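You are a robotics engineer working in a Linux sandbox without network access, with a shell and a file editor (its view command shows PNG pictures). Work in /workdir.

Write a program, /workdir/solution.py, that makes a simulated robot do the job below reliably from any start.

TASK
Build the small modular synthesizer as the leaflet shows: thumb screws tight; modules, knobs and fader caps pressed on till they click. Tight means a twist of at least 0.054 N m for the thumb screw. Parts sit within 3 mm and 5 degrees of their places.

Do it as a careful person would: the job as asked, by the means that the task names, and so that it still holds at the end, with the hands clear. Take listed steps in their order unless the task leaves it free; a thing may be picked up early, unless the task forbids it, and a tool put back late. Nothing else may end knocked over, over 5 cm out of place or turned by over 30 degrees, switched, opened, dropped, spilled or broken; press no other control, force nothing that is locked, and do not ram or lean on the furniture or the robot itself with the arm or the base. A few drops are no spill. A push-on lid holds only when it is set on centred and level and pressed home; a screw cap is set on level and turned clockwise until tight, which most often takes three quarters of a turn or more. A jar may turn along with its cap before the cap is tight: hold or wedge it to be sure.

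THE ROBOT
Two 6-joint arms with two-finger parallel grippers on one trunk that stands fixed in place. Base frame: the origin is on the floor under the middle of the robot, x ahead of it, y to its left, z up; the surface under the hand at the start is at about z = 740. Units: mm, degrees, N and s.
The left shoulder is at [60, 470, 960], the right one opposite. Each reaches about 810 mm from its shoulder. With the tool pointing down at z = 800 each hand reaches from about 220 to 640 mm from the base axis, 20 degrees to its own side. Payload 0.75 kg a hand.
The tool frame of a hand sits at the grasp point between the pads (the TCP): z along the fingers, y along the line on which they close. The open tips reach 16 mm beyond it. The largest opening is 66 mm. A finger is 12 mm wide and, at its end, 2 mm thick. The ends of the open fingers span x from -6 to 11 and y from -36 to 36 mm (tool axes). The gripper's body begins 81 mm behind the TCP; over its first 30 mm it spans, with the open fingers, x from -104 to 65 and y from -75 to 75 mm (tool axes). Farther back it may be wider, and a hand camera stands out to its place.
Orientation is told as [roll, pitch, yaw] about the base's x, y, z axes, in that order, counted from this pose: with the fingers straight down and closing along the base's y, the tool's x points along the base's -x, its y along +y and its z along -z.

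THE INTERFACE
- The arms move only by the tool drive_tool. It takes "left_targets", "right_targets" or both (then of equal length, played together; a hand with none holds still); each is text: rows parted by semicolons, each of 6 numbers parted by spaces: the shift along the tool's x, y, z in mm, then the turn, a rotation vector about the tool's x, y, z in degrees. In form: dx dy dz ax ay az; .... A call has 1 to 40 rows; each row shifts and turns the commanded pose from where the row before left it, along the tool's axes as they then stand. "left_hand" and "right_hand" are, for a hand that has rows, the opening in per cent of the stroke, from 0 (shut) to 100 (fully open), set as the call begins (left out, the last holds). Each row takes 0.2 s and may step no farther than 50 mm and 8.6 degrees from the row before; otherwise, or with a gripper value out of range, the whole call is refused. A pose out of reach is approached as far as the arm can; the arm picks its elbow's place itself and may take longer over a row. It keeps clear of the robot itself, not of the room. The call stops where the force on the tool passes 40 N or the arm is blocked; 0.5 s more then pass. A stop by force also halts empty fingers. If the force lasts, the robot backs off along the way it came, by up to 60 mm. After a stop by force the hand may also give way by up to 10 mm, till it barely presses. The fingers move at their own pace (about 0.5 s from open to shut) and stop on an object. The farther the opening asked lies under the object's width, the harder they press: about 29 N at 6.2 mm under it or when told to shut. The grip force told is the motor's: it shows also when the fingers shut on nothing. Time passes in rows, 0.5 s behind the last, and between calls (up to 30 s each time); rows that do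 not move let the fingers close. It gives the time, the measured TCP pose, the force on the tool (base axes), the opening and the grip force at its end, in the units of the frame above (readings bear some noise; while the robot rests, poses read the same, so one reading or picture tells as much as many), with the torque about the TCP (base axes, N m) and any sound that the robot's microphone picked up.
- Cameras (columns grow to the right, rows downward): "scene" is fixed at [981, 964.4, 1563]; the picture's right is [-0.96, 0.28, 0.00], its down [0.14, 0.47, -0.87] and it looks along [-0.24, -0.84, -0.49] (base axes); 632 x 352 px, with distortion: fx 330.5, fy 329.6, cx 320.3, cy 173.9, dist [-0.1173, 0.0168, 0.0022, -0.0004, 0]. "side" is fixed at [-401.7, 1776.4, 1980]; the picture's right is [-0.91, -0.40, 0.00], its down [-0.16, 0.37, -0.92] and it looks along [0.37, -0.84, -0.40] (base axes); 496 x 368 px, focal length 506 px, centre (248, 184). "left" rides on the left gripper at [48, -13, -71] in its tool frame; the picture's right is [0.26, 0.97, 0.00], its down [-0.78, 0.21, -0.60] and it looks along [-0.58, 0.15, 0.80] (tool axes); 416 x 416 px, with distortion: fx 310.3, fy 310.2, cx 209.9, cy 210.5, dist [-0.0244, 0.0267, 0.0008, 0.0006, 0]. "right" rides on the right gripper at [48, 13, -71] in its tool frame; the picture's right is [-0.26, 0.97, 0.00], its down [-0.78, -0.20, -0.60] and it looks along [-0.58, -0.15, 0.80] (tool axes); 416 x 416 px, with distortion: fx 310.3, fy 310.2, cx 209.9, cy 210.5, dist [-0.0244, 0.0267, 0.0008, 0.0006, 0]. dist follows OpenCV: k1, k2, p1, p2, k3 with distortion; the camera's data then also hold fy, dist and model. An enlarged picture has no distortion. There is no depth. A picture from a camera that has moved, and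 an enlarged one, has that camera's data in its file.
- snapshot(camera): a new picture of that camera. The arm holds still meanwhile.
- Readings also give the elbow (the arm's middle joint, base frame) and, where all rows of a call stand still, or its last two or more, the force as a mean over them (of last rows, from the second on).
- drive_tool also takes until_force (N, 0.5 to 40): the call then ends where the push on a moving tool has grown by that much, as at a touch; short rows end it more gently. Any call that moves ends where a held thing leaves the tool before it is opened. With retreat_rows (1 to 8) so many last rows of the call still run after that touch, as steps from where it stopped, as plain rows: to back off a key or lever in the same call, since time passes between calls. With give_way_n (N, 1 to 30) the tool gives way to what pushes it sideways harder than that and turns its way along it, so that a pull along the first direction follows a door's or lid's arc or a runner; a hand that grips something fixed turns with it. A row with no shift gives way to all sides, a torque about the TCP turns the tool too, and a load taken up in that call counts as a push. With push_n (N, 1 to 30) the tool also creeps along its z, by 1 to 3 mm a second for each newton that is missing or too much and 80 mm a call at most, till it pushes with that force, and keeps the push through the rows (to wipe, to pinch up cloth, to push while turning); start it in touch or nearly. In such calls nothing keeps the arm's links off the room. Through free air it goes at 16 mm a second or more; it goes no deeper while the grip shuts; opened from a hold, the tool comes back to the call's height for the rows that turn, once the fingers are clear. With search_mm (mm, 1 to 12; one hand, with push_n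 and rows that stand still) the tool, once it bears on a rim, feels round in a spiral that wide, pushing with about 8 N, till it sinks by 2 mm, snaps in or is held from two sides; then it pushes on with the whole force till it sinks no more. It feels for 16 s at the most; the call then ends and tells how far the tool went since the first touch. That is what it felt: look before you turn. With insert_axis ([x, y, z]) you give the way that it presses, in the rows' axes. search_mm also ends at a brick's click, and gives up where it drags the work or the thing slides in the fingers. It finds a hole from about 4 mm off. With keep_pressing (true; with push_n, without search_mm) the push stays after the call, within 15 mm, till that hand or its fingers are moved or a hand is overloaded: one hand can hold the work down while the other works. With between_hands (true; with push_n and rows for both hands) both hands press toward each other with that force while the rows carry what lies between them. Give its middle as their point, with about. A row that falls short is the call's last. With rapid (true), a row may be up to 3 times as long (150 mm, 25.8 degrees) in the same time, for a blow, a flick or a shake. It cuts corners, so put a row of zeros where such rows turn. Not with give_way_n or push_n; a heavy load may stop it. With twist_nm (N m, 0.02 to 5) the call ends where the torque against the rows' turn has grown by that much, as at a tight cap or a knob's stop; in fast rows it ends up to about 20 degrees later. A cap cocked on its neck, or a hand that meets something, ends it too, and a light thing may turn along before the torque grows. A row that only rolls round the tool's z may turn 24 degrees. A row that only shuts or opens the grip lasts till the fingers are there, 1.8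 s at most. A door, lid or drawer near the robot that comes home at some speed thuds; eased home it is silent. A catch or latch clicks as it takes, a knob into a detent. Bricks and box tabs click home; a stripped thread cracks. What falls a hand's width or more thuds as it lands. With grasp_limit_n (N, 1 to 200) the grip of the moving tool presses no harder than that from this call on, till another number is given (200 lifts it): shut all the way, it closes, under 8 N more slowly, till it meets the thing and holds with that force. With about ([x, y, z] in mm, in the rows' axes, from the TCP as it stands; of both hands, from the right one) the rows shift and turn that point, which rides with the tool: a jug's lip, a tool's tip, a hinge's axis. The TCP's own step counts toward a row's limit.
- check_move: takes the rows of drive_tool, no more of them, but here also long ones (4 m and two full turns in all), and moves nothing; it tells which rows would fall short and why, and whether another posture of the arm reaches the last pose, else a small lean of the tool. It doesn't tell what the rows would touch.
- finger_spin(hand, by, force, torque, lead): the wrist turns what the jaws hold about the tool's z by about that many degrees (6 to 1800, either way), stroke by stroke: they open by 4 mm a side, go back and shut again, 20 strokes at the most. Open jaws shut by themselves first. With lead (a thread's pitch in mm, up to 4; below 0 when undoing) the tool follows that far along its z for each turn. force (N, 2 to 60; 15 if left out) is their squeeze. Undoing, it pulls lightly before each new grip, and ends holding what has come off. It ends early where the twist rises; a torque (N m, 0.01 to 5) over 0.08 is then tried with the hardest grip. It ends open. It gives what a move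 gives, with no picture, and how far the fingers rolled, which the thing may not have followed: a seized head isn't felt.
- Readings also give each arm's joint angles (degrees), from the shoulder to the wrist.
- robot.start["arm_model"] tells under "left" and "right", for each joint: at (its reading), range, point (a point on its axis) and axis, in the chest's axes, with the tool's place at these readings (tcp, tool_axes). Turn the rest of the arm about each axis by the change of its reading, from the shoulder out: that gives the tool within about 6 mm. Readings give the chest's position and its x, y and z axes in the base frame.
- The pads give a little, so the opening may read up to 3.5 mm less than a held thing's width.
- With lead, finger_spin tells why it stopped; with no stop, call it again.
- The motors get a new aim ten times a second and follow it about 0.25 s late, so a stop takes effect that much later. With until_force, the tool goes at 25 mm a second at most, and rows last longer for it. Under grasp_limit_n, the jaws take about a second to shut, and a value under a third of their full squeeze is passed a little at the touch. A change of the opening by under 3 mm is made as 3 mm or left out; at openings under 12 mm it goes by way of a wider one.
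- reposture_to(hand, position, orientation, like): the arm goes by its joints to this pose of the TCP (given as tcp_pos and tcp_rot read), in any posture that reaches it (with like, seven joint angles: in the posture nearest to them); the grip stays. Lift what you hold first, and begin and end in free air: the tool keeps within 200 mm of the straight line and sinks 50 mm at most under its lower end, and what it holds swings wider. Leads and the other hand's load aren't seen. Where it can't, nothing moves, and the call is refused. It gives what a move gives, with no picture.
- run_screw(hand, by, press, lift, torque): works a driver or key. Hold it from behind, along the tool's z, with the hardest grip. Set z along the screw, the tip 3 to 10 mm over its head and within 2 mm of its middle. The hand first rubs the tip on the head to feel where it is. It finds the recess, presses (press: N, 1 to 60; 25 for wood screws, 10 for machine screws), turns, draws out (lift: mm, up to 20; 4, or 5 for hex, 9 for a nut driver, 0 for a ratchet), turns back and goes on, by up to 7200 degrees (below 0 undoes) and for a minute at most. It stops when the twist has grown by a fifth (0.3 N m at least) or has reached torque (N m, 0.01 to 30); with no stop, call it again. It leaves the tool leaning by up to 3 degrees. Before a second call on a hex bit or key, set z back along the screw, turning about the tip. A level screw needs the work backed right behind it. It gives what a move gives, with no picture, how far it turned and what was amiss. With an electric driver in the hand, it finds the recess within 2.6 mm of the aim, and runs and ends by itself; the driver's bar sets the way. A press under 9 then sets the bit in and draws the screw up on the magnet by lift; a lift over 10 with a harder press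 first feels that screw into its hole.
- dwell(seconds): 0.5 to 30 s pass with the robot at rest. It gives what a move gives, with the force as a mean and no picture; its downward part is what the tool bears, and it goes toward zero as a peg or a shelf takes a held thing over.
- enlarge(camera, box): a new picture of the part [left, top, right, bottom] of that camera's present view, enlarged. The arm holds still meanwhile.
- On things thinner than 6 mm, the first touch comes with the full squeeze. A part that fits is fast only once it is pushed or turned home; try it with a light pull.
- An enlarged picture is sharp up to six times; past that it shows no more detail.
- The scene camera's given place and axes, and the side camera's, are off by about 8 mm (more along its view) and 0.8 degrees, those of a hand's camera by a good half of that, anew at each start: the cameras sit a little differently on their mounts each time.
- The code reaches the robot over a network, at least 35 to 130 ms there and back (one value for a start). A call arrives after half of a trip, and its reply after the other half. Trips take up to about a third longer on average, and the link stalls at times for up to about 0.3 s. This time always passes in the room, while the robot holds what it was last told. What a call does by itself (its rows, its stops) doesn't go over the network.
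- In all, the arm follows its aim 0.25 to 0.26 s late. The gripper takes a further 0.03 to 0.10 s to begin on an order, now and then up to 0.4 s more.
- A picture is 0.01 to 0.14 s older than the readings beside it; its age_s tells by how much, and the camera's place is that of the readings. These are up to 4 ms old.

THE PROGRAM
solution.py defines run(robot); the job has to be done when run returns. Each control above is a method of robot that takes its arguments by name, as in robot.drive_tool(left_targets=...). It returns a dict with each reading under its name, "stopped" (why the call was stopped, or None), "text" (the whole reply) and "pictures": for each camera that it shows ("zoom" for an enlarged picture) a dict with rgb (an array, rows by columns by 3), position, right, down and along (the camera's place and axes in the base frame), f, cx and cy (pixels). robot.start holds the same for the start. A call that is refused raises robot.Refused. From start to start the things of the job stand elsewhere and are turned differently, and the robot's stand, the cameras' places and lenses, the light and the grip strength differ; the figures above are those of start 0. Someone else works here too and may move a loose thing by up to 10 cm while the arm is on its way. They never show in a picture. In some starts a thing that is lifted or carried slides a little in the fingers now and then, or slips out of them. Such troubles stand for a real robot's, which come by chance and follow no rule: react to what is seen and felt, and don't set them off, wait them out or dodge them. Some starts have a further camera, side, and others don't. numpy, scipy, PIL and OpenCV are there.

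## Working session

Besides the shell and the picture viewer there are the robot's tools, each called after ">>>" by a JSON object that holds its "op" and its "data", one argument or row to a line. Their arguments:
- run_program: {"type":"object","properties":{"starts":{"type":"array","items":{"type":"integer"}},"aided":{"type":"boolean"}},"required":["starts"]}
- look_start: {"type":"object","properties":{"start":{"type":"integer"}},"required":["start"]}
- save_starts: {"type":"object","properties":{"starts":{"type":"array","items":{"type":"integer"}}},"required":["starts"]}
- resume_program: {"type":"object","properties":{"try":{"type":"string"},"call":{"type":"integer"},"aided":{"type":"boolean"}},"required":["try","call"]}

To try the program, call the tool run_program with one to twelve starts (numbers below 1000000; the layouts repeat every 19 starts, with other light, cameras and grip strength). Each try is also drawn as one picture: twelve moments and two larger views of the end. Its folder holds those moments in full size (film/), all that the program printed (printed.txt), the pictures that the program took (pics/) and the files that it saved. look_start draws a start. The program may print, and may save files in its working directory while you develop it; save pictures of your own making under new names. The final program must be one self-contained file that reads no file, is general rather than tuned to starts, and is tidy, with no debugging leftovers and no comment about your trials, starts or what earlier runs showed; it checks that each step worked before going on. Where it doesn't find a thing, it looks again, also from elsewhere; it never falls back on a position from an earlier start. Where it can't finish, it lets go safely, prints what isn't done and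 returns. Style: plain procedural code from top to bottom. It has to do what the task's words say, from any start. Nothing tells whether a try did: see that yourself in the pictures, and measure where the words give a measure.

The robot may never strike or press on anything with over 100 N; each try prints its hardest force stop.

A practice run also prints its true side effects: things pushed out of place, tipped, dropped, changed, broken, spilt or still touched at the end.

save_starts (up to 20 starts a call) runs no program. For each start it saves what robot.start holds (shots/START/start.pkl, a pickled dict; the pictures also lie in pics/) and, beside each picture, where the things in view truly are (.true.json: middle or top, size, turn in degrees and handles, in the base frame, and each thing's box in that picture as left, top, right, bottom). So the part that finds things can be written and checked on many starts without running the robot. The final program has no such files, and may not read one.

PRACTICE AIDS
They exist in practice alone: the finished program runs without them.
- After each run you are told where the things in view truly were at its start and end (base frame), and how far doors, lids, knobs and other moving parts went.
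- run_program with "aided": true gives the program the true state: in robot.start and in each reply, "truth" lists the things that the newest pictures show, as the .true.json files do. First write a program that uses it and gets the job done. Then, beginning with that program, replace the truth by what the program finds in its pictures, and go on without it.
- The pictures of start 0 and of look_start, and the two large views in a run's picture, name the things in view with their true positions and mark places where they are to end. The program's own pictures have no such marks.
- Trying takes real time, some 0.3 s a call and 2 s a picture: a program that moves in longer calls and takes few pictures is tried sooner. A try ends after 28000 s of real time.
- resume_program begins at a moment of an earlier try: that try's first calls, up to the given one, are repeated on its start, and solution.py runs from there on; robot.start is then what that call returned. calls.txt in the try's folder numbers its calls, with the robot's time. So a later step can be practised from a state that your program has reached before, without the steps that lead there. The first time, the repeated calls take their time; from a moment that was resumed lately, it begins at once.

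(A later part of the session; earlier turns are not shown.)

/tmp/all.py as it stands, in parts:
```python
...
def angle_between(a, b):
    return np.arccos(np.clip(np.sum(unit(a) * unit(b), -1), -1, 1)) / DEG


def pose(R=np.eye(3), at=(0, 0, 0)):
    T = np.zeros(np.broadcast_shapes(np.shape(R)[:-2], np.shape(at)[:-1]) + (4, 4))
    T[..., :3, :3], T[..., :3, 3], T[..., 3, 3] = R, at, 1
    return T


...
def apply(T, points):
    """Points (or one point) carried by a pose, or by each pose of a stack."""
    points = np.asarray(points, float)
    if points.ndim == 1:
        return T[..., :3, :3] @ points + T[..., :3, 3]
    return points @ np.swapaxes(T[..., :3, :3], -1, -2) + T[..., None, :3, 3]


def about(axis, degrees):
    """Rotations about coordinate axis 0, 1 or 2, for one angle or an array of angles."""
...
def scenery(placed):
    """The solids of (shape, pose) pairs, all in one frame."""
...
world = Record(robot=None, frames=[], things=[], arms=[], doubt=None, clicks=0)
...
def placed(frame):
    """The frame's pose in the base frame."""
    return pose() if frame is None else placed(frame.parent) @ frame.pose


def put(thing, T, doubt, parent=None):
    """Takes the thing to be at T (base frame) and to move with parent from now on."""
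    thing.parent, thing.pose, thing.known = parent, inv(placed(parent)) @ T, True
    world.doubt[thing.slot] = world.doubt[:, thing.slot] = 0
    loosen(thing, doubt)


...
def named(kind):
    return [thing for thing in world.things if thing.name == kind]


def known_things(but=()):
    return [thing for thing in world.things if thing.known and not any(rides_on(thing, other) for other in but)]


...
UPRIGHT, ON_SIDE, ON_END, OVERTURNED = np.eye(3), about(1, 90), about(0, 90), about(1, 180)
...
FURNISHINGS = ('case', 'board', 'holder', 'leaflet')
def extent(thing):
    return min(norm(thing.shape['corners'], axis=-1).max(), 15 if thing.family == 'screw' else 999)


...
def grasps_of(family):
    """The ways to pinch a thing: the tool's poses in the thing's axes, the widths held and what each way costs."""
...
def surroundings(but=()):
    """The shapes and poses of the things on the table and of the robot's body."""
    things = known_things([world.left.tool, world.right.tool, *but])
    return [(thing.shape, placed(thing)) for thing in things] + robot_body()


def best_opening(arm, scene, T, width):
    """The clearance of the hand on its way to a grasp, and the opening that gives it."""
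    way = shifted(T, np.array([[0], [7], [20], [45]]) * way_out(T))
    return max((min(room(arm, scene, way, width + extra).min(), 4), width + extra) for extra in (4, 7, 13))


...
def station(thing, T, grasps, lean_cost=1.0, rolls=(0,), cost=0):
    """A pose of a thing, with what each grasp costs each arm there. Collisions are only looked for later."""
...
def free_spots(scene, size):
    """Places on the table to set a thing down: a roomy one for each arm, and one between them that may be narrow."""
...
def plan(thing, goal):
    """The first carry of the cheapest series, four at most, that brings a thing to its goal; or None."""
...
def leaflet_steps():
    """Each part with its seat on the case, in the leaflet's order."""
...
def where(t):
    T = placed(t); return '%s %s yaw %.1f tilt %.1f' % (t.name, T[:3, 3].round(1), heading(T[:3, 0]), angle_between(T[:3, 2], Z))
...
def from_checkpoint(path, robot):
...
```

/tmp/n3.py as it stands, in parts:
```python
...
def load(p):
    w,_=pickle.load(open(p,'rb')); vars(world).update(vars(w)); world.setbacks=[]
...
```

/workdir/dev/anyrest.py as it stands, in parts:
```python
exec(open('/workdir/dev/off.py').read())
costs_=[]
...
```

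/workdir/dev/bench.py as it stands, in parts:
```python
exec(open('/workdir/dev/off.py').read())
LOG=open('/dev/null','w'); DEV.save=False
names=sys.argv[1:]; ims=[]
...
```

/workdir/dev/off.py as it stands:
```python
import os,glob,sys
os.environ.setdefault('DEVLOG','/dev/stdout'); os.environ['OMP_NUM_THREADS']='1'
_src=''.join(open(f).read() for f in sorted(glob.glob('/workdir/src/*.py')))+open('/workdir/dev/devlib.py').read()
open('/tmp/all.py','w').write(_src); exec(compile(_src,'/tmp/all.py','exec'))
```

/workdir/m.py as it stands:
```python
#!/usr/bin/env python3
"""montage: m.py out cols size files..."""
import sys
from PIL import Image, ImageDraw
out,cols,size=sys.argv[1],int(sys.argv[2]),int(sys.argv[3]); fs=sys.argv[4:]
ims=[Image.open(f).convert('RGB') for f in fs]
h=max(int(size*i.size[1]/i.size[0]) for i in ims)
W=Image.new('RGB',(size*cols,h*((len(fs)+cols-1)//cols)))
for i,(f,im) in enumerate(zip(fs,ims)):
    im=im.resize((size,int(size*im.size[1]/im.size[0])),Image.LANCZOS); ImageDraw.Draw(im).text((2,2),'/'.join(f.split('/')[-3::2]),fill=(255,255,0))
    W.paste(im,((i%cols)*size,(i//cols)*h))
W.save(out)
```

View /tmp/a.png

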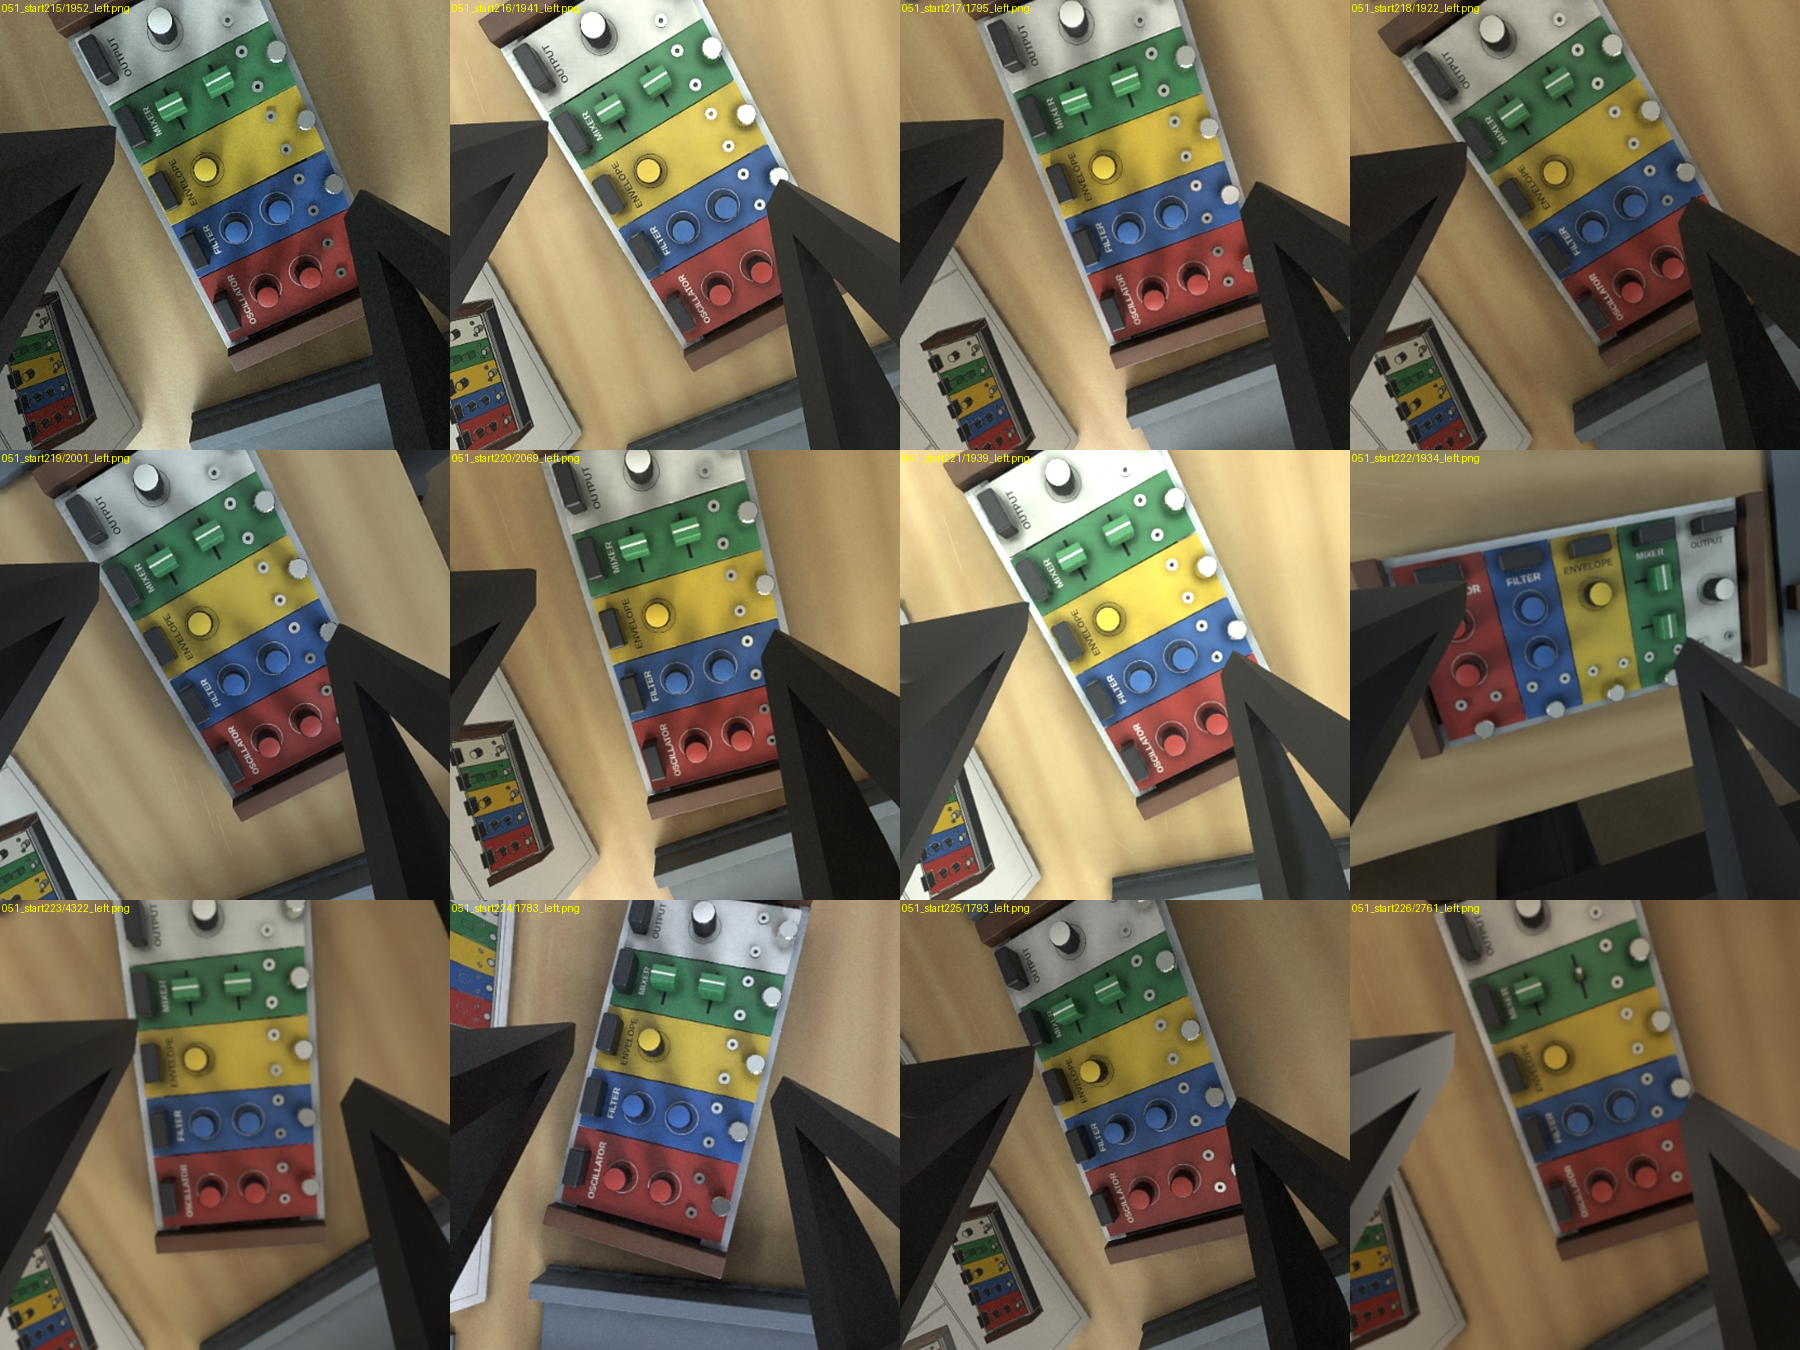

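```bash
cd /workdir && python3 - <<'E'
import glob,json
R='runs/051_start226'
pics=sorted(glob.glob(R+'/pics/*.png'),key=lambda p:int(p.split('/')[-1].split('_')[0]))
print(len(pics)); print(open(pics[-200][:-4]+'.json').read()[:600])
calls=[l.split() for l in open(R+'/calls.txt')]
pc=[c for c in calls if c[3] in('snapshot','enlarge')]
print(len(pc), len(calls))
import numpy as np
for k,p in enumerate(pics):
    n=int(p.split('/')[-1].split('_')[0])
    if 1880<n<2330:
        j=json.load(open(p[:-4]+'.json')); pos=np.array(j['position']); al=np.array(j['along']); hit=pos+al*(748-pos[2])/al[2]
        print(p.split('/')[-1][:-4],hit[:2].round().astype(int),int(pos[2]),end=' | ')
E
```

```text
718
{"position": [384.4, -534.5, 919.8], "right": [-0.9615, 0.2714, -0.0428], "down": [0.2731, 0.9266, -0.2587], "along": [-0.0306, -0.2605, -0.965], "f": 1201.2, "cx": 205.7, "cy": 441.2, "age_s": 0.03}
714 2684
1884_zoom [ 402 -418] 939 | 1886_zoom [ 408 -493] 939 | 1889_zoom [ 405 -489] 879 | 1903_zoom [ 447 -514] 935 | 1905_zoom [ 461 -496] 942 | 1908_zoom [ 398 -541] 880 | 1923_zoom [ 449 -535] 936 | 1925_zoom [ 464 -516] 943 | 1928_zoom [ 473 -402] 875 | 1942_zoom [ 471 -406] 934 | 1944_zoom [ 407 -444] 919 | 1947_zoom [ 430 -516] 879 | 1961_zoom [ 449 -538] 936 | 1963_zoom [ 462 -520] 941 | 1966_zoom [ 432 -541] 880 | 1982_zoom [ 448 -561] 936 | 1984_zoom [ 463 -543] 943 | 1988_zoom [ 442 -465] 873 | 2002_zoom [ 459 -473] 936 | 2005_zoom [ 376 -522] 922 | 2008_zoom [ 426 -586] 880 | 2022_zoom [ 429 -604] 936 | 2024_zoom [ 445 -598] 944 | 2026_zoom [ 428 -608] 879 | 2040_zoom [ 448 -631] 937 | 2042_zoom [ 449 -609] 941 | 2046_zoom [ 445 -528] 876 | 2062_zoom [ 462 -538] 934 | 2064_zoom [ 389 -575] 923 | 2066_right [ 419 -505] 1110 | 2068_right [ 387 -201] 1099 | 2070_zoom [ 623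 -231] 923 | 2072_zoom [ 605 -263] 911 | 2074_right [ 268 -262] 1103 | 2076_right [ 514 -270] 1092 | 2078_right [251 -94] 1102 | 2080_right [454 -51] 1081 | 2082_right [ 417 -368] 1103 | 2084_right [ 405 -494] 1095 | 2086_zoom [ 482 -586] 934 | 2088_zoom [ 410 -584] 918 | 2090_zoom [ 462 -595] 936 | 2092_zoom [ 388 -579] 919 | 2094_zoom [ 533 -599] 934 | 2096_zoom [ 471 -584] 920 | 2098_right [ 394 -197] 1087 | 2100_right [ 286 -277] 1068 | 2102_right [ 547 -222] 1062 | 2104_right [ 244 -115] 1089 | 2106_right [449 -85] 1054 | 2108_right [ 477 -358] 1070 | 2111_left [520 316] 1119 | 2113_left [416 375] 1123 | 2115_left [586 407] 1116 | 2117_left [407 163] 1125 | 2119_left [585 122] 1108 | 2121_left [480 550] 1125 | 2123_left [525 294] 1070 | 2125_left [354 394] 1083 | 2127_left [551 403] 1080 | 2129_left [426 137] 1083 | 2131_left [539 116] 1109 | 2133_left [403 507] 1078 | 2138_zoom [ 498 -603] 934 | 2140_zoom [ 454 -571] 923 | 2142_right [ 459 -508] 1113 | 2144_right [ 408 -178] 1100 | 2146_right [ 305 -237] 1109 | 2149_right [ 524 -259] 1097 | 2151_right [254 -85] 1102 | 2153_right [453 -46] 1086 | 2155_right [ 418 -369] 1105 | 2157_right [ 404 -494] 1094 | 2159_zoom [ 478 -586] 933 | 2161_zoom [ 407 -584] 918 | 2163_zoom [ 464 -598] 935 | 2165_zoom [ 391 -579] 919 | 2167_zoom [ 528 -595] 936 | 2169_zoom [ 464 -584] 919 | 2171_right [ 395 -196] 1085 | 2173_right [ 288 -278] 1069 | 2175_right [ 545 -226] 1060 | 2177_right [ 238 -114] 1091 | 2179_right [451 -86] 1057 | 2181_right [ 477 -360] 1066 | 2184_left [509 317] 1123 | 2186_left [396 394] 1127 | 2188_left [578 399] 1117 | 2190_left [393 171] 1123 | 2192_left [562 128] 1110 | 2194_left [435 544] 1129 | 2196_left [506 309] 1075 | 2198_left [349 397] 1077 | 2200_left [555 399] 1084 | 2202_left [423 137] 1084 | 2204_left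 [541 116] 1109 | 2206_left [406 506] 1081 | 2211_zoom [ 487 -621] 933 | 2213_zoom [ 465 -598] 929 | 2215_right [ 437 -654] 1131 | 2217_right [ 499 -288] 1121 | 2219_zoom [ 652 -325] 925 | 2221_zoom [ 663 -322] 934 | 2223_right [ 385 -353] 1129 | 2225_right [ 567 -370] 1117 | 2227_zoom [ 753 -414] 927 | 2229_zoom [ 767 -434] 933 | 2231_right [ 363 -167] 1124 | 2233_right [ 541 -110] 1109 | 2235_right [ 447 -496] 1123 | 2237_right [ 385 -627] 1110 | 2239_right [ 474 -298] 1103 | 2241_zoom [ 649 -357] 929 | 2243_zoom [ 667 -355] 938 | 2245_right [ 409 -317] 1085 | 2247_right [ 557 -355] 1072 | 2249_right [ 304 -167] 1076 | 2251_right [ 508 -118] 1095 | 2254_right [ 425 -431] 1079 | 2257_left [509 320] 1120 | 2259_left [395 391] 1127 | 2261_left [579 403] 1119 | 2263_left [398 171] 1123 | 2265_left [561 128] 1111 | 2267_left [435 544] 1129 | 2269_left [509 313] 1078 | 2271_left [349 396] 1077 | 2273_left [551 403] 1080 | 2275_left [429 136] 1088 | 2277_left [537 116] 1108 | 2279_left [403 504] 1080 | 2284_zoom [ 496 -606] 932 | 2286_zoom [ 452 -570] 922 | 2288_right [ 458 -512] 1114 | 2290_right [ 411 -171] 1100 | 2292_right [ 306 -238] 1108 | 2294_right [ 524 -262] 1093 | 2296_right [254 -85] 1104 | 2298_right [453 -47] 1084 | 2300_right [ 429 -362] 1103 | 2302_right [ 405 -498] 1093 | 2304_zoom [284  19] 1073 | 2306_zoom [ 303 -105] 1065 | 2308_zoom [ 452 -582] 919 | 2310_zoom [ 394 -588] 914 | 2312_zoom [ 442 -586] 931 | 2314_zoom [ 379 -581] 919 | 2316_zoom [ 511 -585] 933 | 2318_zoom [ 448 -582] 918 | 2320_right [ 382 -214] 1087 | 2322_right [ 266 -299] 1065 | 2324_right [ 547 -223] 1065 | 2326_right [ 244 -115] 1092 | 2328_right [447 -85] 1056 | 
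```

```bash
cd /workdir && P=runs/051_start226/pics; F=""; for n in $(ls $P/*.png | sed 's/.*\///' | sort -n | awk -F_ '$1>1800 && $1<2068'); do F="$F $P/$n"; done; echo $F | wc -w; python3 m.py /tmp/a.png 8 230 $F
```

```text
40
```

View /tmp/a.png

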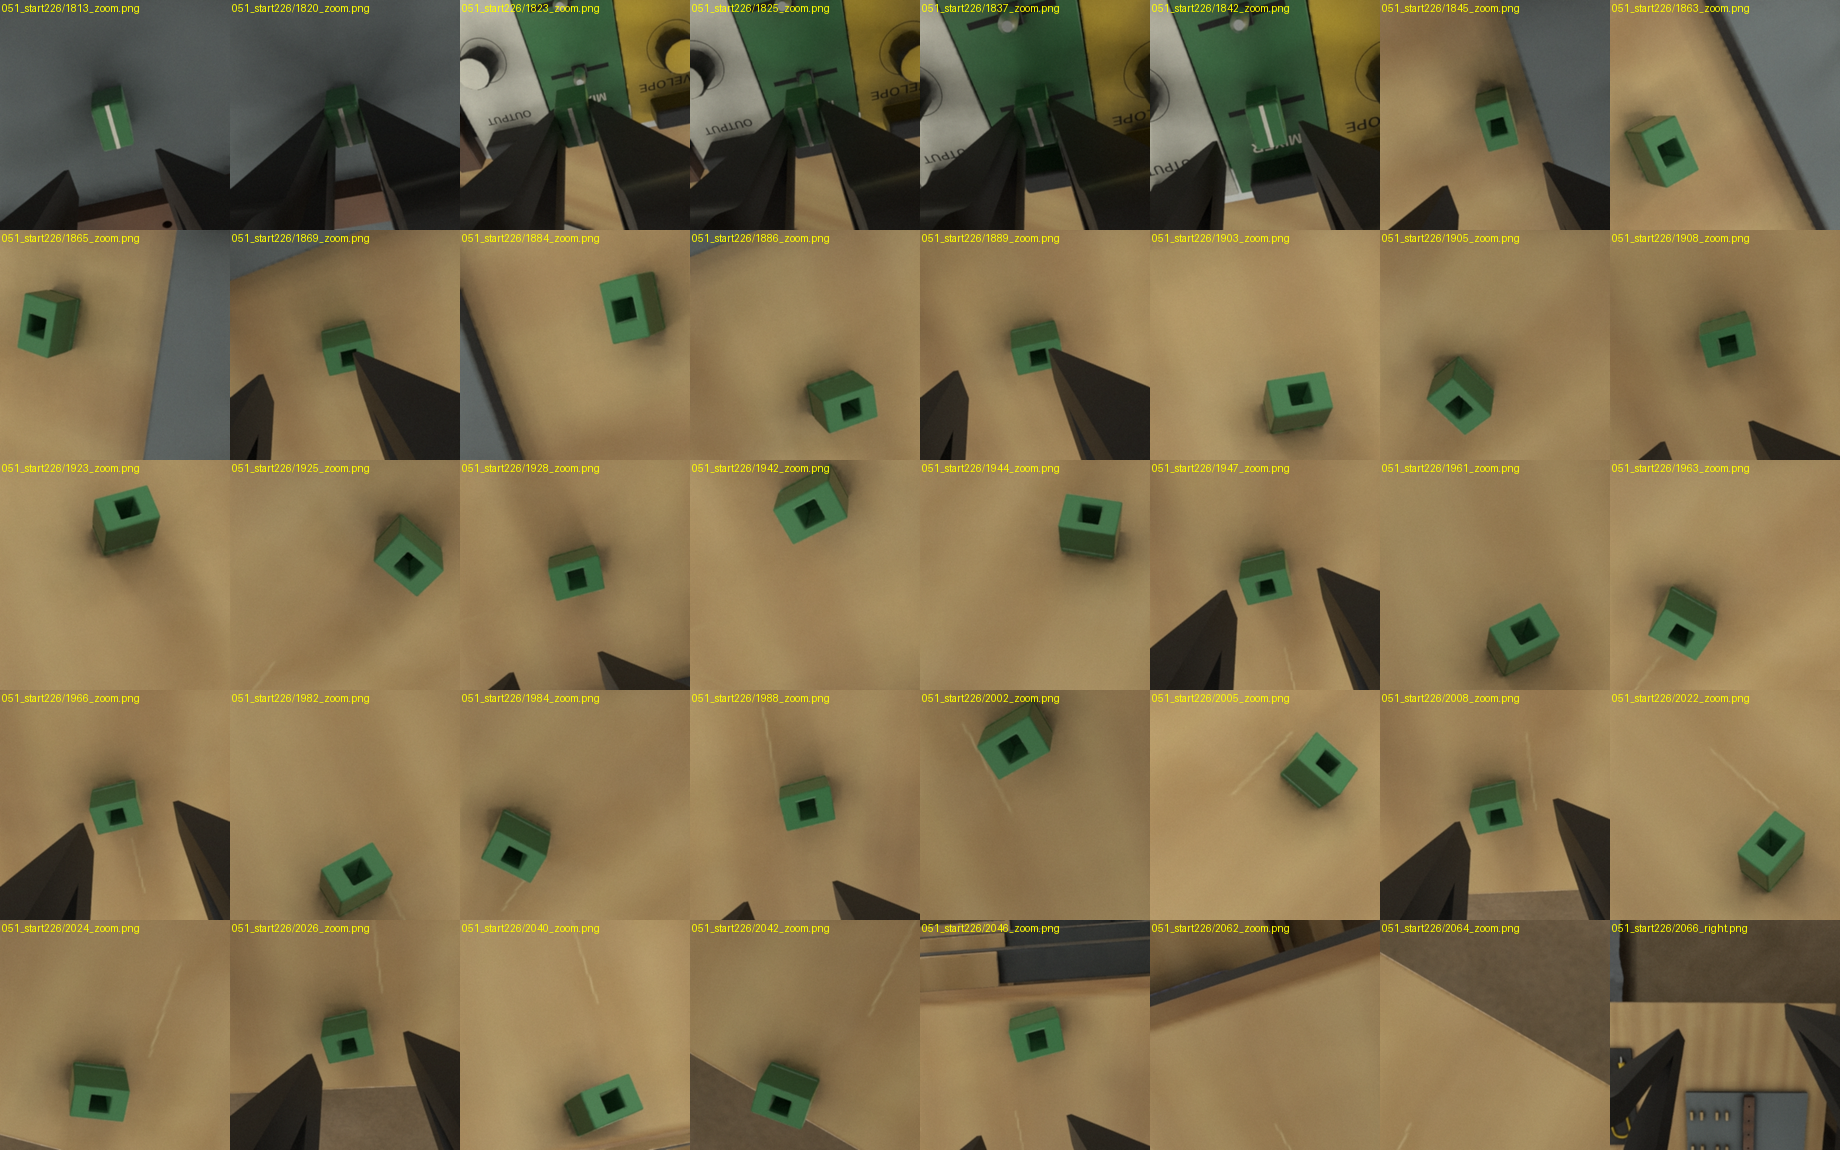

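```bash
cd /workdir && for d in runs/04[4-9]_start*; do s=${d##*start}; if [ $((s % 19)) = 17 ] || [ $((s % 19)) = 14 ]; then echo $d $((s%19)) $(ls $d | grep -c cp_); fi; done; python3 - <<'E'
import json,numpy as np
for n in ('1823','1842','1845','1908','1928'):
    j=json.load(open(f'runs/051_start226/pics/{n}_zoom.json')); p=np.array(j['position']); R=np.array([j['right'],j['down'],j['along']]).T
    for px,z in {'1823':[((580-460,75),790),((570-460,100),797)],'1842':[((1238-1150,20),795),((1265-1150,105),805)],'1845':[((1498-1380,125),756)],'1908':[((1730-1610,113),756)],'1928':[((577-460,118),756)]}[n]:
        d=R@np.array([(px[0]*416/230-j['cx'])/j['f'],(px[1]*416/230-j['cy'])/j['f'],1]); print(n,(p+d*(z-p[2])/d[2]).round())
E
sed -n '/^def robot_body/,/^$/p;/^def room/,/^$/p' src/55_paths.py
```

```text
runs/046_start169 17 0
runs/048_start188 17 21
1823 [435. -66. 790.]
1823 [448. -67. 797.]
1842 [408. -89. 795.]
1842 [429. -71. 805.]
1845 [ 437. -417.  756.]
1908 [ 436. -495.  756.]
1928 [ 442. -456.  756.]
def robot_body():
    """The shapes and poses of the robot's two sides, each around its shoulder."""
    return [(ROBOT_SIDE, arm.base.pose) for arm in world.arms]

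def room(arm, scene, T, opening):
    """The hand's least clearance at each pose, less a margin that grows from the fingertips backward."""
    points = hand_points(arm, opening)
    return np.min(clearance(scene, apply(T, points)) - np.clip(0.06 * (16 - points[:, 2]), 0, 6), -1)
```

```bash
cd /workdir && grep -n "work pose\|plan cap" runs/048_start188/log.txt | cut -c1-260; cat > /tmp/t1.py <<'E'
import os; os.environ['DEVLOG']='/dev/null'
exec(open('/workdir/dev/off.py').read())
from_checkpoint('/workdir/runs/048_start188/cp_s19.pkl',None)
def log_plan(thing,ends,cost,checks): print('   plan cost %.1f checks %d'%(cost,checks),' > '.join('%s %s lean %.0f op %.0f'%(e.arm.name[0],e.target[:3,3].round(),angle_between(e.tool[:3,2],-Z),e.opening) for e in ends))
case=world.case; print(where(case), world.edge)
cap=[t for t in named('cap') if t.seat is None][0]; print(where(cap))
seat=leaflet_steps()[19][1]
for cp in (None,(395,-10,-122),(400,-15,-114),(410,-10,-130)):
    if cp: put(case,pose(about(2,cp[2]),(cp[0],cp[1],740)),0)
    print('seat',apply(placed(case)@seat,np.zeros(3)).round(), apply(placed(case)@leaflet_steps()[18][1],np.zeros(3)).round())
    for xy,yaw in (((437,-417),-95),((436,-495),-90),((442,-456),0)):
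        put(cap,pose(about(2,yaw)@OVERTURNED,(*xy,748)),0); t0=time.time()
        c=plan(cap,placed(case)@seat); print(cp,xy,bool(c),'%.0fs'%(time.time()-t0))
E
python3 /tmp/t1.py
```

```text
1590:1963.3 work pose 4.272514902287281 1.585560481035281 [294.  25. 740.] -82.0
2067:2372.9 work pose 3.3977168017395 1.5978880396675168 [336. -35. 740.] -82.0
3846:4162.8 plan cap [ 286.4 -286.9  756.9] yaw 86.7 tilt 0.0 cost 0.0 checks 2 r [ 286. -287.  757.] lean 0/-0 op 13 > r [350. -93. 796.] lean 0/-0 op 13
3901:4199.0 plan cap [ 404.7 -425.6  748. ] yaw -94.6 tilt 180.0 cost 12.2 checks 65 r [ 405. -426.  748.] lean 50/-0 op 13 > r [475.   0. 746.] lean 40/0 op 13 > l [475.   0. 746.] lean 40/0 op 13 > l [475.   0. 748.] lean 50/0 op 13 > l [475.   0. 748.] lean
3935:4234.4 plan cap [475.2   1.4 746.1] yaw 178.5 tilt 90.0 cost 7.4 checks 35 l [475.   1. 746.] lean 40/-0 op 7 > l [475.   0. 748.] lean 50/0 op 13 > l [475.   0. 748.] lean 20/0 op 13 > l [ 315. -101.  796.] lean 20/0 op 13
3969:4269.3 plan cap [476.    3.5 746. ] yaw -180.0 tilt 90.0 cost 7.3 checks 37 l [476.   4. 746.] lean 40/0 op 7 > l [475.   0. 748.] lean 50/0 op 13 > l [475.   0. 748.] lean 20/0 op 13 > l [ 315. -101.  796.] lean 20/0 op 13
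3998:4298.4 plan cap [475.4  -0.1 748. ] yaw -89.0 tilt 0.0 cost 2.7 checks 3 l [475.  -0. 748.] lean 20/-0 op 13 > l [ 315. -101.  796.] lean 20/0 op 13
case [317.6 -45.5 739.9] yaw -77.9 tilt 0.1 195.0
cap [ 404.7 -425.6  748.4] yaw -94.6 tilt 179.5
seat [ 315. -101.  796.] [350. -94. 796.]
   plan cost 17.7 checks 686 r [ 437. -417.  748.] lean 8 op 25 > r [ 490. -135.  748.] lean 0 op 25 > r [ 490. -135.  748.] lean 40 op 25 > r [475.   0. 749.] lean 50 op 25 > l [475.   0. 749.] lean 50 op 25 > l [475.   0. 748.] lean 40 op 25 > l [475.   0. 748.] lean 20 op 31 > l [ 315. -101.  796.] lean 20 op 31
None (437, -417) True 6s
   plan cost 12.1 checks 214 r [ 436. -495.  748.] lean 50 op 31 > r [475.   0. 746.] lean 40 op 31 > l [475.   0. 746.] lean 40 op 31 > l [475.   0. 748.] lean 50 op 31 > l [475.   0. 748.] lean 20 op 31 > l [ 315. -101.  796.] lean 20 op 31
None (436, -495) True 2s
   plan cost 12.1 checks 185 r [ 442. -456.  748.] lean 50 op 25 > r [475.   0. 749.] lean 40 op 25 > l [475.   0. 749.] lean 50 op 25 > l [475.   0. 748.] lean 40 op 25 > l [475.   0. 748.] lean 20 op 31 > l [ 315. -101.  796.] lean 20 op 31
None (442, -456) True 2s
seat [355. -48. 796.] [385. -67. 796.]
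   plan cost 16.8 checks 1372 r [ 437. -417.  748.] lean 8 op 25 > r [250.   0. 748.] lean 0 op 25 > l [250.   0. 748.] lean 40 op 25 > l [250.  30. 749.] lean 50 op 25 > l [250.  30. 749.] lean 0 op 25 > l [250.  30. 749.] lean 0 op 25 > l [250.  30. 749.] lean 50 op 25 > l [355. -48. 796.] lean 40 op 25
(395, -10, -122) (437, -417) True 13s
   plan cost 14.2 checks 1026 r [ 436. -495.  748.] lean 40 op 25 > r [265.  90. 749.] lean 50 op 25 > l [265.  90. 749.] lean 0 op 25 > l [250.  30. 749.] lean 0 op 25 > l [250.  30. 749.] lean 50 op 25 > l [250.   0. 748.] lean 40 op 25 > r [250.   0. 748.] lean 0 op 25 > r [355. -48. 796.] lean 0 op 25
(395, -10, -122) (436, -495) True 10s
   plan cost 13.8 checks 959 r [ 442. -456.  748.] lean 40 op 25 > r [265.  90. 749.] lean 50 op 25 > l [265.  90. 749.] lean 0 op 25 > l [250.  30. 749.] lean 0 op 25 > l [250.  30. 749.] lean 50 op 25 > l [250.   0. 748.] lean 40 op 25 > r [250.   0. 748.] lean 0 op 25 > r [355. -48. 796.] lean 0 op 25
(395, -10, -122) (442, -456) True 9s
seat [365. -59. 796.] [398. -73. 796.]
   plan cost 19.5 checks 1688 r [ 437. -417.  748.] lean 8 op 25 > r [250.   0. 748.] lean 0 op 25 > l [250.   0. 748.] lean 40 op 25 > l [250.   0. 749.] lean 50 op 25 > r [250.   0. 749.] lean 40 op 25 > r [365. -59. 796.] lean 50 op 25
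(400, -15, -114) (437, -417) True 15s
   plan cost 17.5 checks 1303 r [ 436. -495.  748.] lean 0 op 25 > r [250.   0. 748.] lean 0 op 25 > l [250.   0. 748.] lean 40 op 25 > l [250.   0. 749.] lean 50 op 25 > r [250.   0. 749.] lean 40 op 25 > r [365. -59. 796.] lean 50 op 25
(400, -15, -114) (436, -495) True 12s
   plan cost 17.5 checks 1297 r [ 442. -456.  748.] lean 0 op 25 > r [250.   0. 748.] lean 0 op 25 > l [250.   0. 748.] lean 40 op 25 > l [250.   0. 749.] lean 50 op 25 > r [250.   0. 749.] lean 40 op 25 > r [365. -59. 796.] lean 50 op 25
(400, -15, -114) (442, -456) True 12s
seat [365. -42. 796.] [392. -66. 796.]
   plan cost 17.4 checks 1374 r [ 437. -417.  748.] lean 8 op 25 > r [250.  15. 748.] lean 0 op 25 > l [250.  15. 748.] lean 40 op 25 > l [250.  15. 749.] lean 50 op 25 > l [250.  15. 749.] lean 0 op 25 > l [250.  15. 749.] lean 0 op 25 > l [250.  15. 749.] lean 50 op 25 > l [365. -42. 796.] lean 40 op 25
(410, -10, -130) (437, -417) True 12s
   plan cost 15.4 checks 1032 r [ 436. -495.  748.] lean 0 op 25 > r [250.  15. 748.] lean 0 op 25 > l [250.  15. 748.] lean 40 op 25 > l [250.  15. 749.] lean 50 op 25 > l [250.  15. 749.] lean 0 op 25 > l [250.  15. 749.] lean 0 op 25 > l [250.  15. 749.] lean 50 op 25 > l [365. -42. 796.] lean 40 op 25
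(410, -10, -130) (436, -495) True 10s
   plan cost 15.4 checks 1005 r [ 442. -456.  748.] lean 0 op 25 > r [250.  15. 748.] lean 0 op 25 > l [250.  15. 748.] lean 40 op 25 > l [250.  15. 749.] lean 50 op 25 > l [250.  15. 749.] lean 0 op 25 > l [250.  15. 749.] lean 0 op 25 > l [250.  15. 749.] lean 50 op 25 > l [365. -42. 796.] lean 40 op 25
(410, -10, -130) (442, -456) True 9s
```

```bash
cd /workdir && cat > /tmp/t1.py <<'E'
import os; os.environ['DEVLOG']='/dev/null'
exec(open('/workdir/dev/off.py').read())
from_checkpoint('/workdir/runs/048_start188/cp_s19.pkl',None)
def log_plan(thing,ends,cost,checks): print('   plan cost %.1f checks %d'%(cost,checks),' > '.join('%s %s l%.0f'%(e.arm.name[0],e.target[:3,3].round(),angle_between(e.tool[:3,2],-Z)) for e in ends))
case=world.case
cap=[t for t in named('cap') if t.seat is None][0]
seat=leaflet_steps()[19][1]
for t in known_things():
    if t.family in FURNISHINGS: print(where(t))
for yaw in (-50,-58):
    T=pose(about(2,yaw),(0,0,740)); T[:2,3]=np.array([408,-89])-(T@seat)[:2,3]; put(case,T,0); print(where(case),apply(T@leaflet_steps()[18][1],np.zeros(3)).round())
    sc=scenery(surroundings([cap,world.table])); print('spots',[s.round() for s in free_spots(sc,extent(cap))])
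    for xy,y in (((436,-495),-90),):
        put(cap,pose(about(2,y)@OVERTURNED,(*xy,748)),0); t0=time.time()
        c=plan(cap,placed(case)@seat); print(yaw,xy,bool(c),'%.0fs'%(time.time()-t0))
    g=grasps_of('cap'); st=station(cap,placed(case)@seat,g,6.0); scn=scenery(surroundings([cap])+[(cap.shape,st.pose)])
    for side in (0,1):
        ok=[(round(st.costs[side,k,j],1),int(g.widths[j]),round(float(angle_between(st.tools[k,j][:3,2],-Z))),round(best_opening(world.arms[side],scn,st.tools[k,j],g.widths[j])[0],1)) for k,j in np.argwhere(np.isfinite(st.costs[side]))]
        print(side,len(ok),sorted(set((w,l) for c,w,l,gp in ok if gp>.4)))
E
python3 /tmp/t1.py
```

```text
case [317.6 -45.5 739.9] yaw -77.9 tilt 0.1
leaflet [690. -26. 740.] yaw -92.1 tilt 0.0
holder [367.3 291.8 740.1] yaw 15.2 tilt 0.1
board [ 343.9 -314.2  739.9] yaw -2.0 tilt 0.1
case [384.  -38.6 740. ] yaw -50.0 tilt 0.0 [436. -66. 796.]
spots [array([460., 150., 740.]), array([ 265., -135.,  740.]), array([250., -30., 740.])]
   plan cost 20.2 checks 1867 r [ 436. -495.  748.] l50 > r [250. -30. 746.] l40 > r [250. -30. 746.] l20 > r [ 265. -135.  746.] l20 > r [ 265. -135.  746.] l40 > r [408. -89. 796.] l50
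-50 (436, -495) True 18s
0 15 [(18, 20), (18, 30), (18, 40)]
1 93 [(12, 0), (12, 10), (12, 20), (12, 30), (18, 0), (18, 10), (18, 20), (18, 30), (18, 40), (18, 50)]
case [391.3 -35.8 740. ] yaw -58.0 tilt 0.0 [439. -70. 796.]
spots [array([475., 150., 740.]), array([ 265., -120.,  740.]), array([250.,   0., 740.])]
   plan cost 18.4 checks 2329 r [ 436. -495.  748.] l50 > r [250.   0. 746.] l40 > l [250.   0. 746.] l10 > l [475. 150. 746.] l10 > l [475. 150. 746.] l10 > l [250.   0. 746.] l10 > r [250.   0. 746.] l50 > r [408. -89. 796.] l40
-58 (436, -495) True 21s
0 9 [(18, 20), (18, 30), (18, 40)]
1 102 [(12, 0), (12, 10), (12, 20), (12, 30), (12, 40), (18, 0), (18, 10), (18, 20), (18, 30), (18, 40), (18, 50)]
```

```bash
cd /workdir && P=runs/051_start223/pics; ls $P/*.png | sed 's/.*\///' | sort -n > /tmp/l.txt; wc -l < /tmp/l.txt; F=""; for n in $(awk 'NR>70 && NR<=560 && NR%8==0' /tmp/l.txt); do F="$F $P/$n"; done; python3 m.py /tmp/a.png 10 190 $F; ls runs/051_start223/film
```

```text
625
00_0s.png
01_98s.png
02_259s.png
03_491s.png
04_829s.png
05_1132s.png
06_1715s.png
07_2338s.png
08_2872s.png
09_3352s.png
10_4123s.png
11_4759s.png
```

View /tmp/a.png

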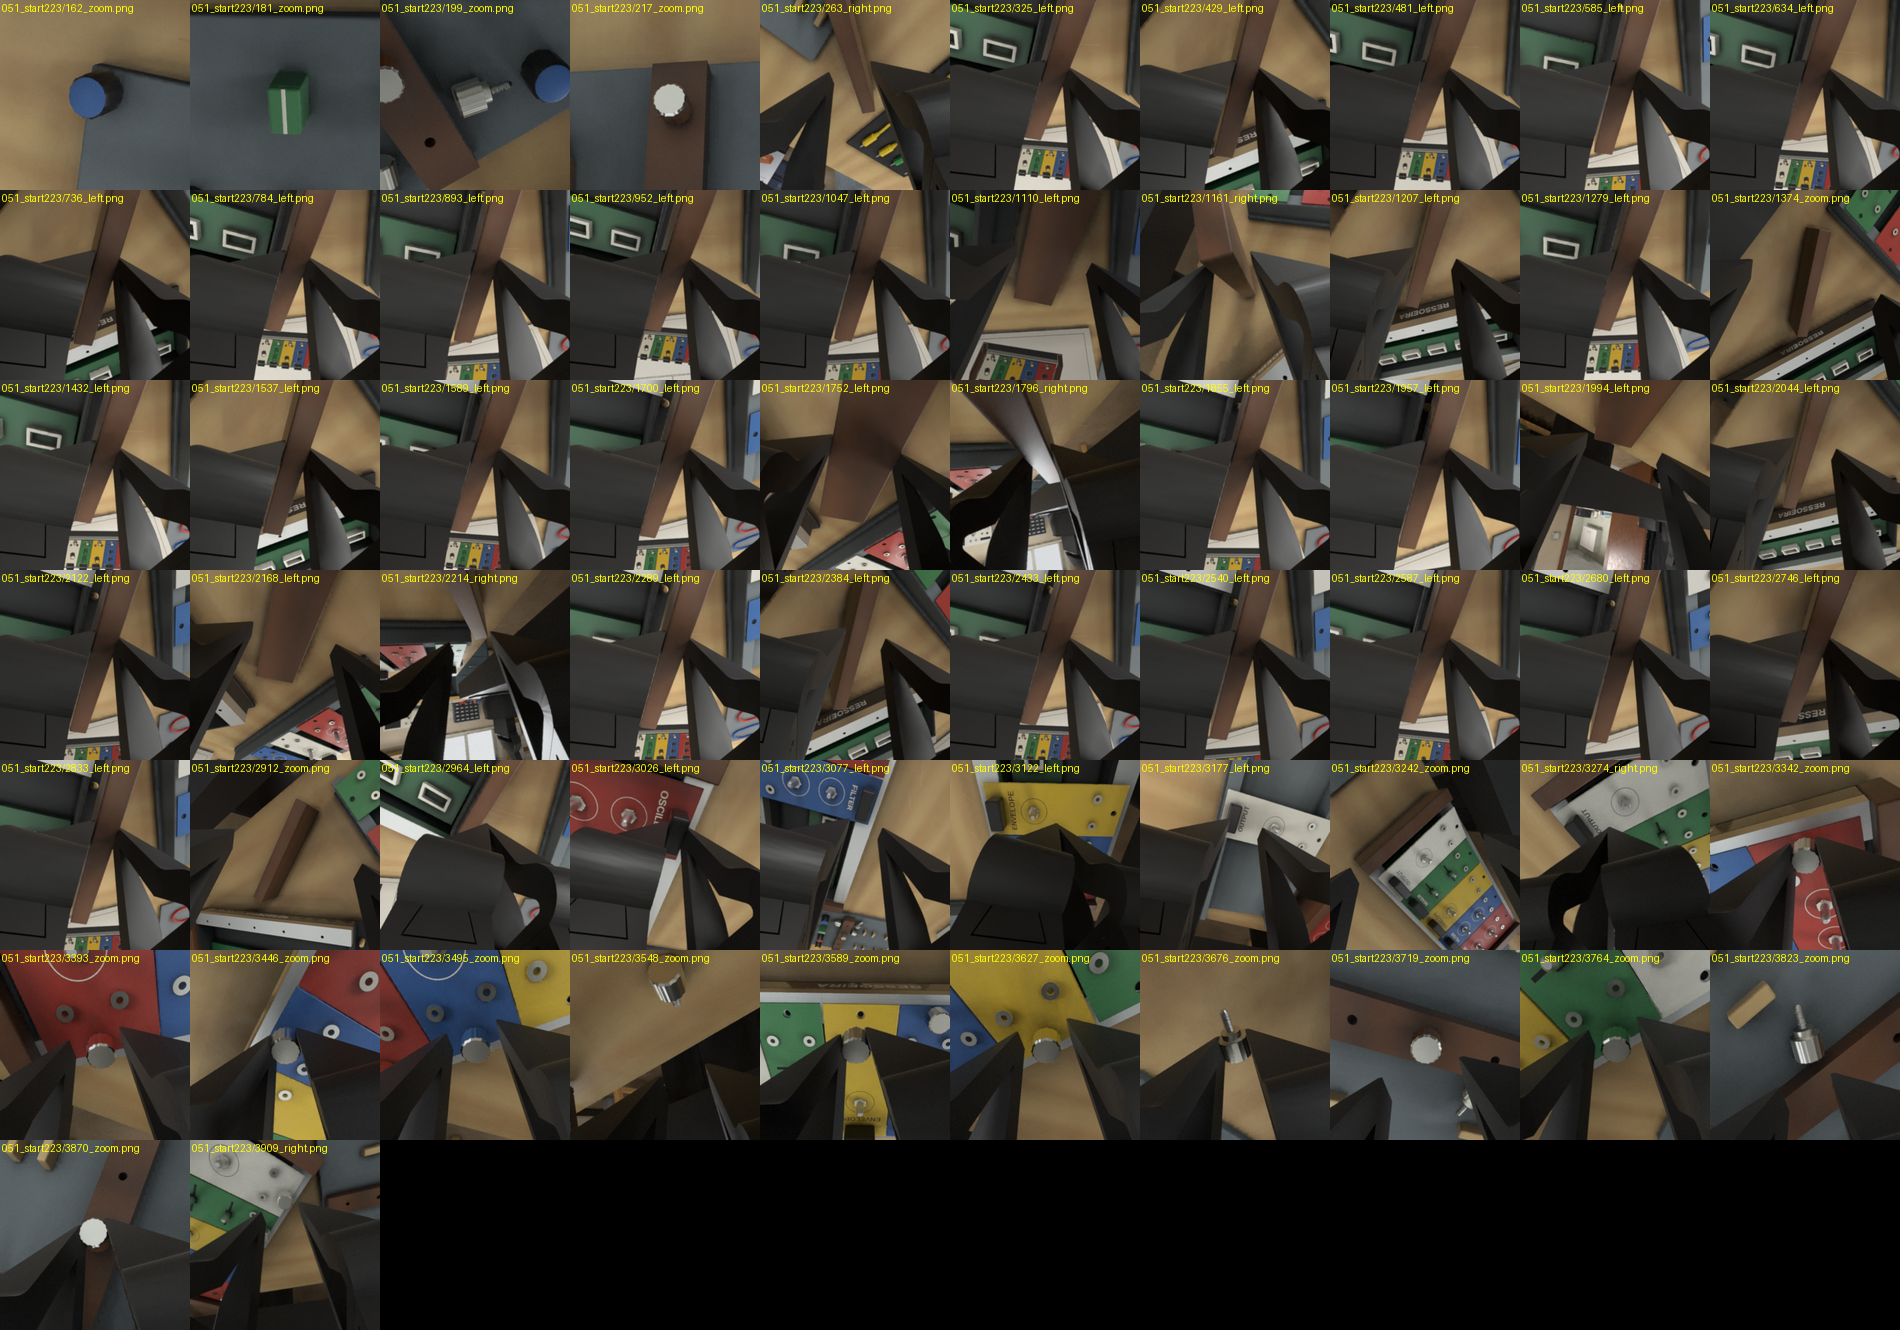

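```bash
cd /workdir && P=runs/051_start223/pics; Q=runs/050_start204/pics; awk -F_ '$1>255 && $1<440' /tmp/l.txt | tr '\n' ' '; echo; ls $Q/*.png | sed 's/.*\///' | sort -n | awk -F_ '$1>235 && $1<350' | tr '\n' ' '; echo; awk -F_ '$1>2880 && $1<2990' /tmp/l.txt | tr '\n' ' '
```

```text
263_right.png 273_right.png 277_right.png 286_right.png 290_left.png 301_left.png 305_left.png 309_left.png 325_left.png 336_left.png 349_left.png 363_left.png 377_left.png 389_left.png 402_left.png 415_left.png 429_left.png 439_left.png 
246_right.png 251_right.png 253_right.png 263_right.png 275_right.png 279_right.png 289_right.png 293_left.png 300_left.png 305_left.png 309_left.png 323_left.png 327_left.png 329_left.png 341_left.png 349_right.png 
2884_left.png 2898_left.png 2907_left.png 2910_zoom.png 2912_zoom.png 2915_left.png 2922_left.png 2926_left.png 2930_left.png 2946_left.png 2958_left.png 2962_left.png 2964_left.png 2975_left.png 2981_right.png 
```

```bash
cd /workdir && P=runs/051_start223/pics; Q=runs/050_start204/pics; python3 m.py /tmp/a.png 5 380 $P/{301,305,309,325,336}_left.png $Q/{300,305,309,323,327}_left.png $P/{2922,2926,2930,2946,2958}_left.png
```

```text
(no output)
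```

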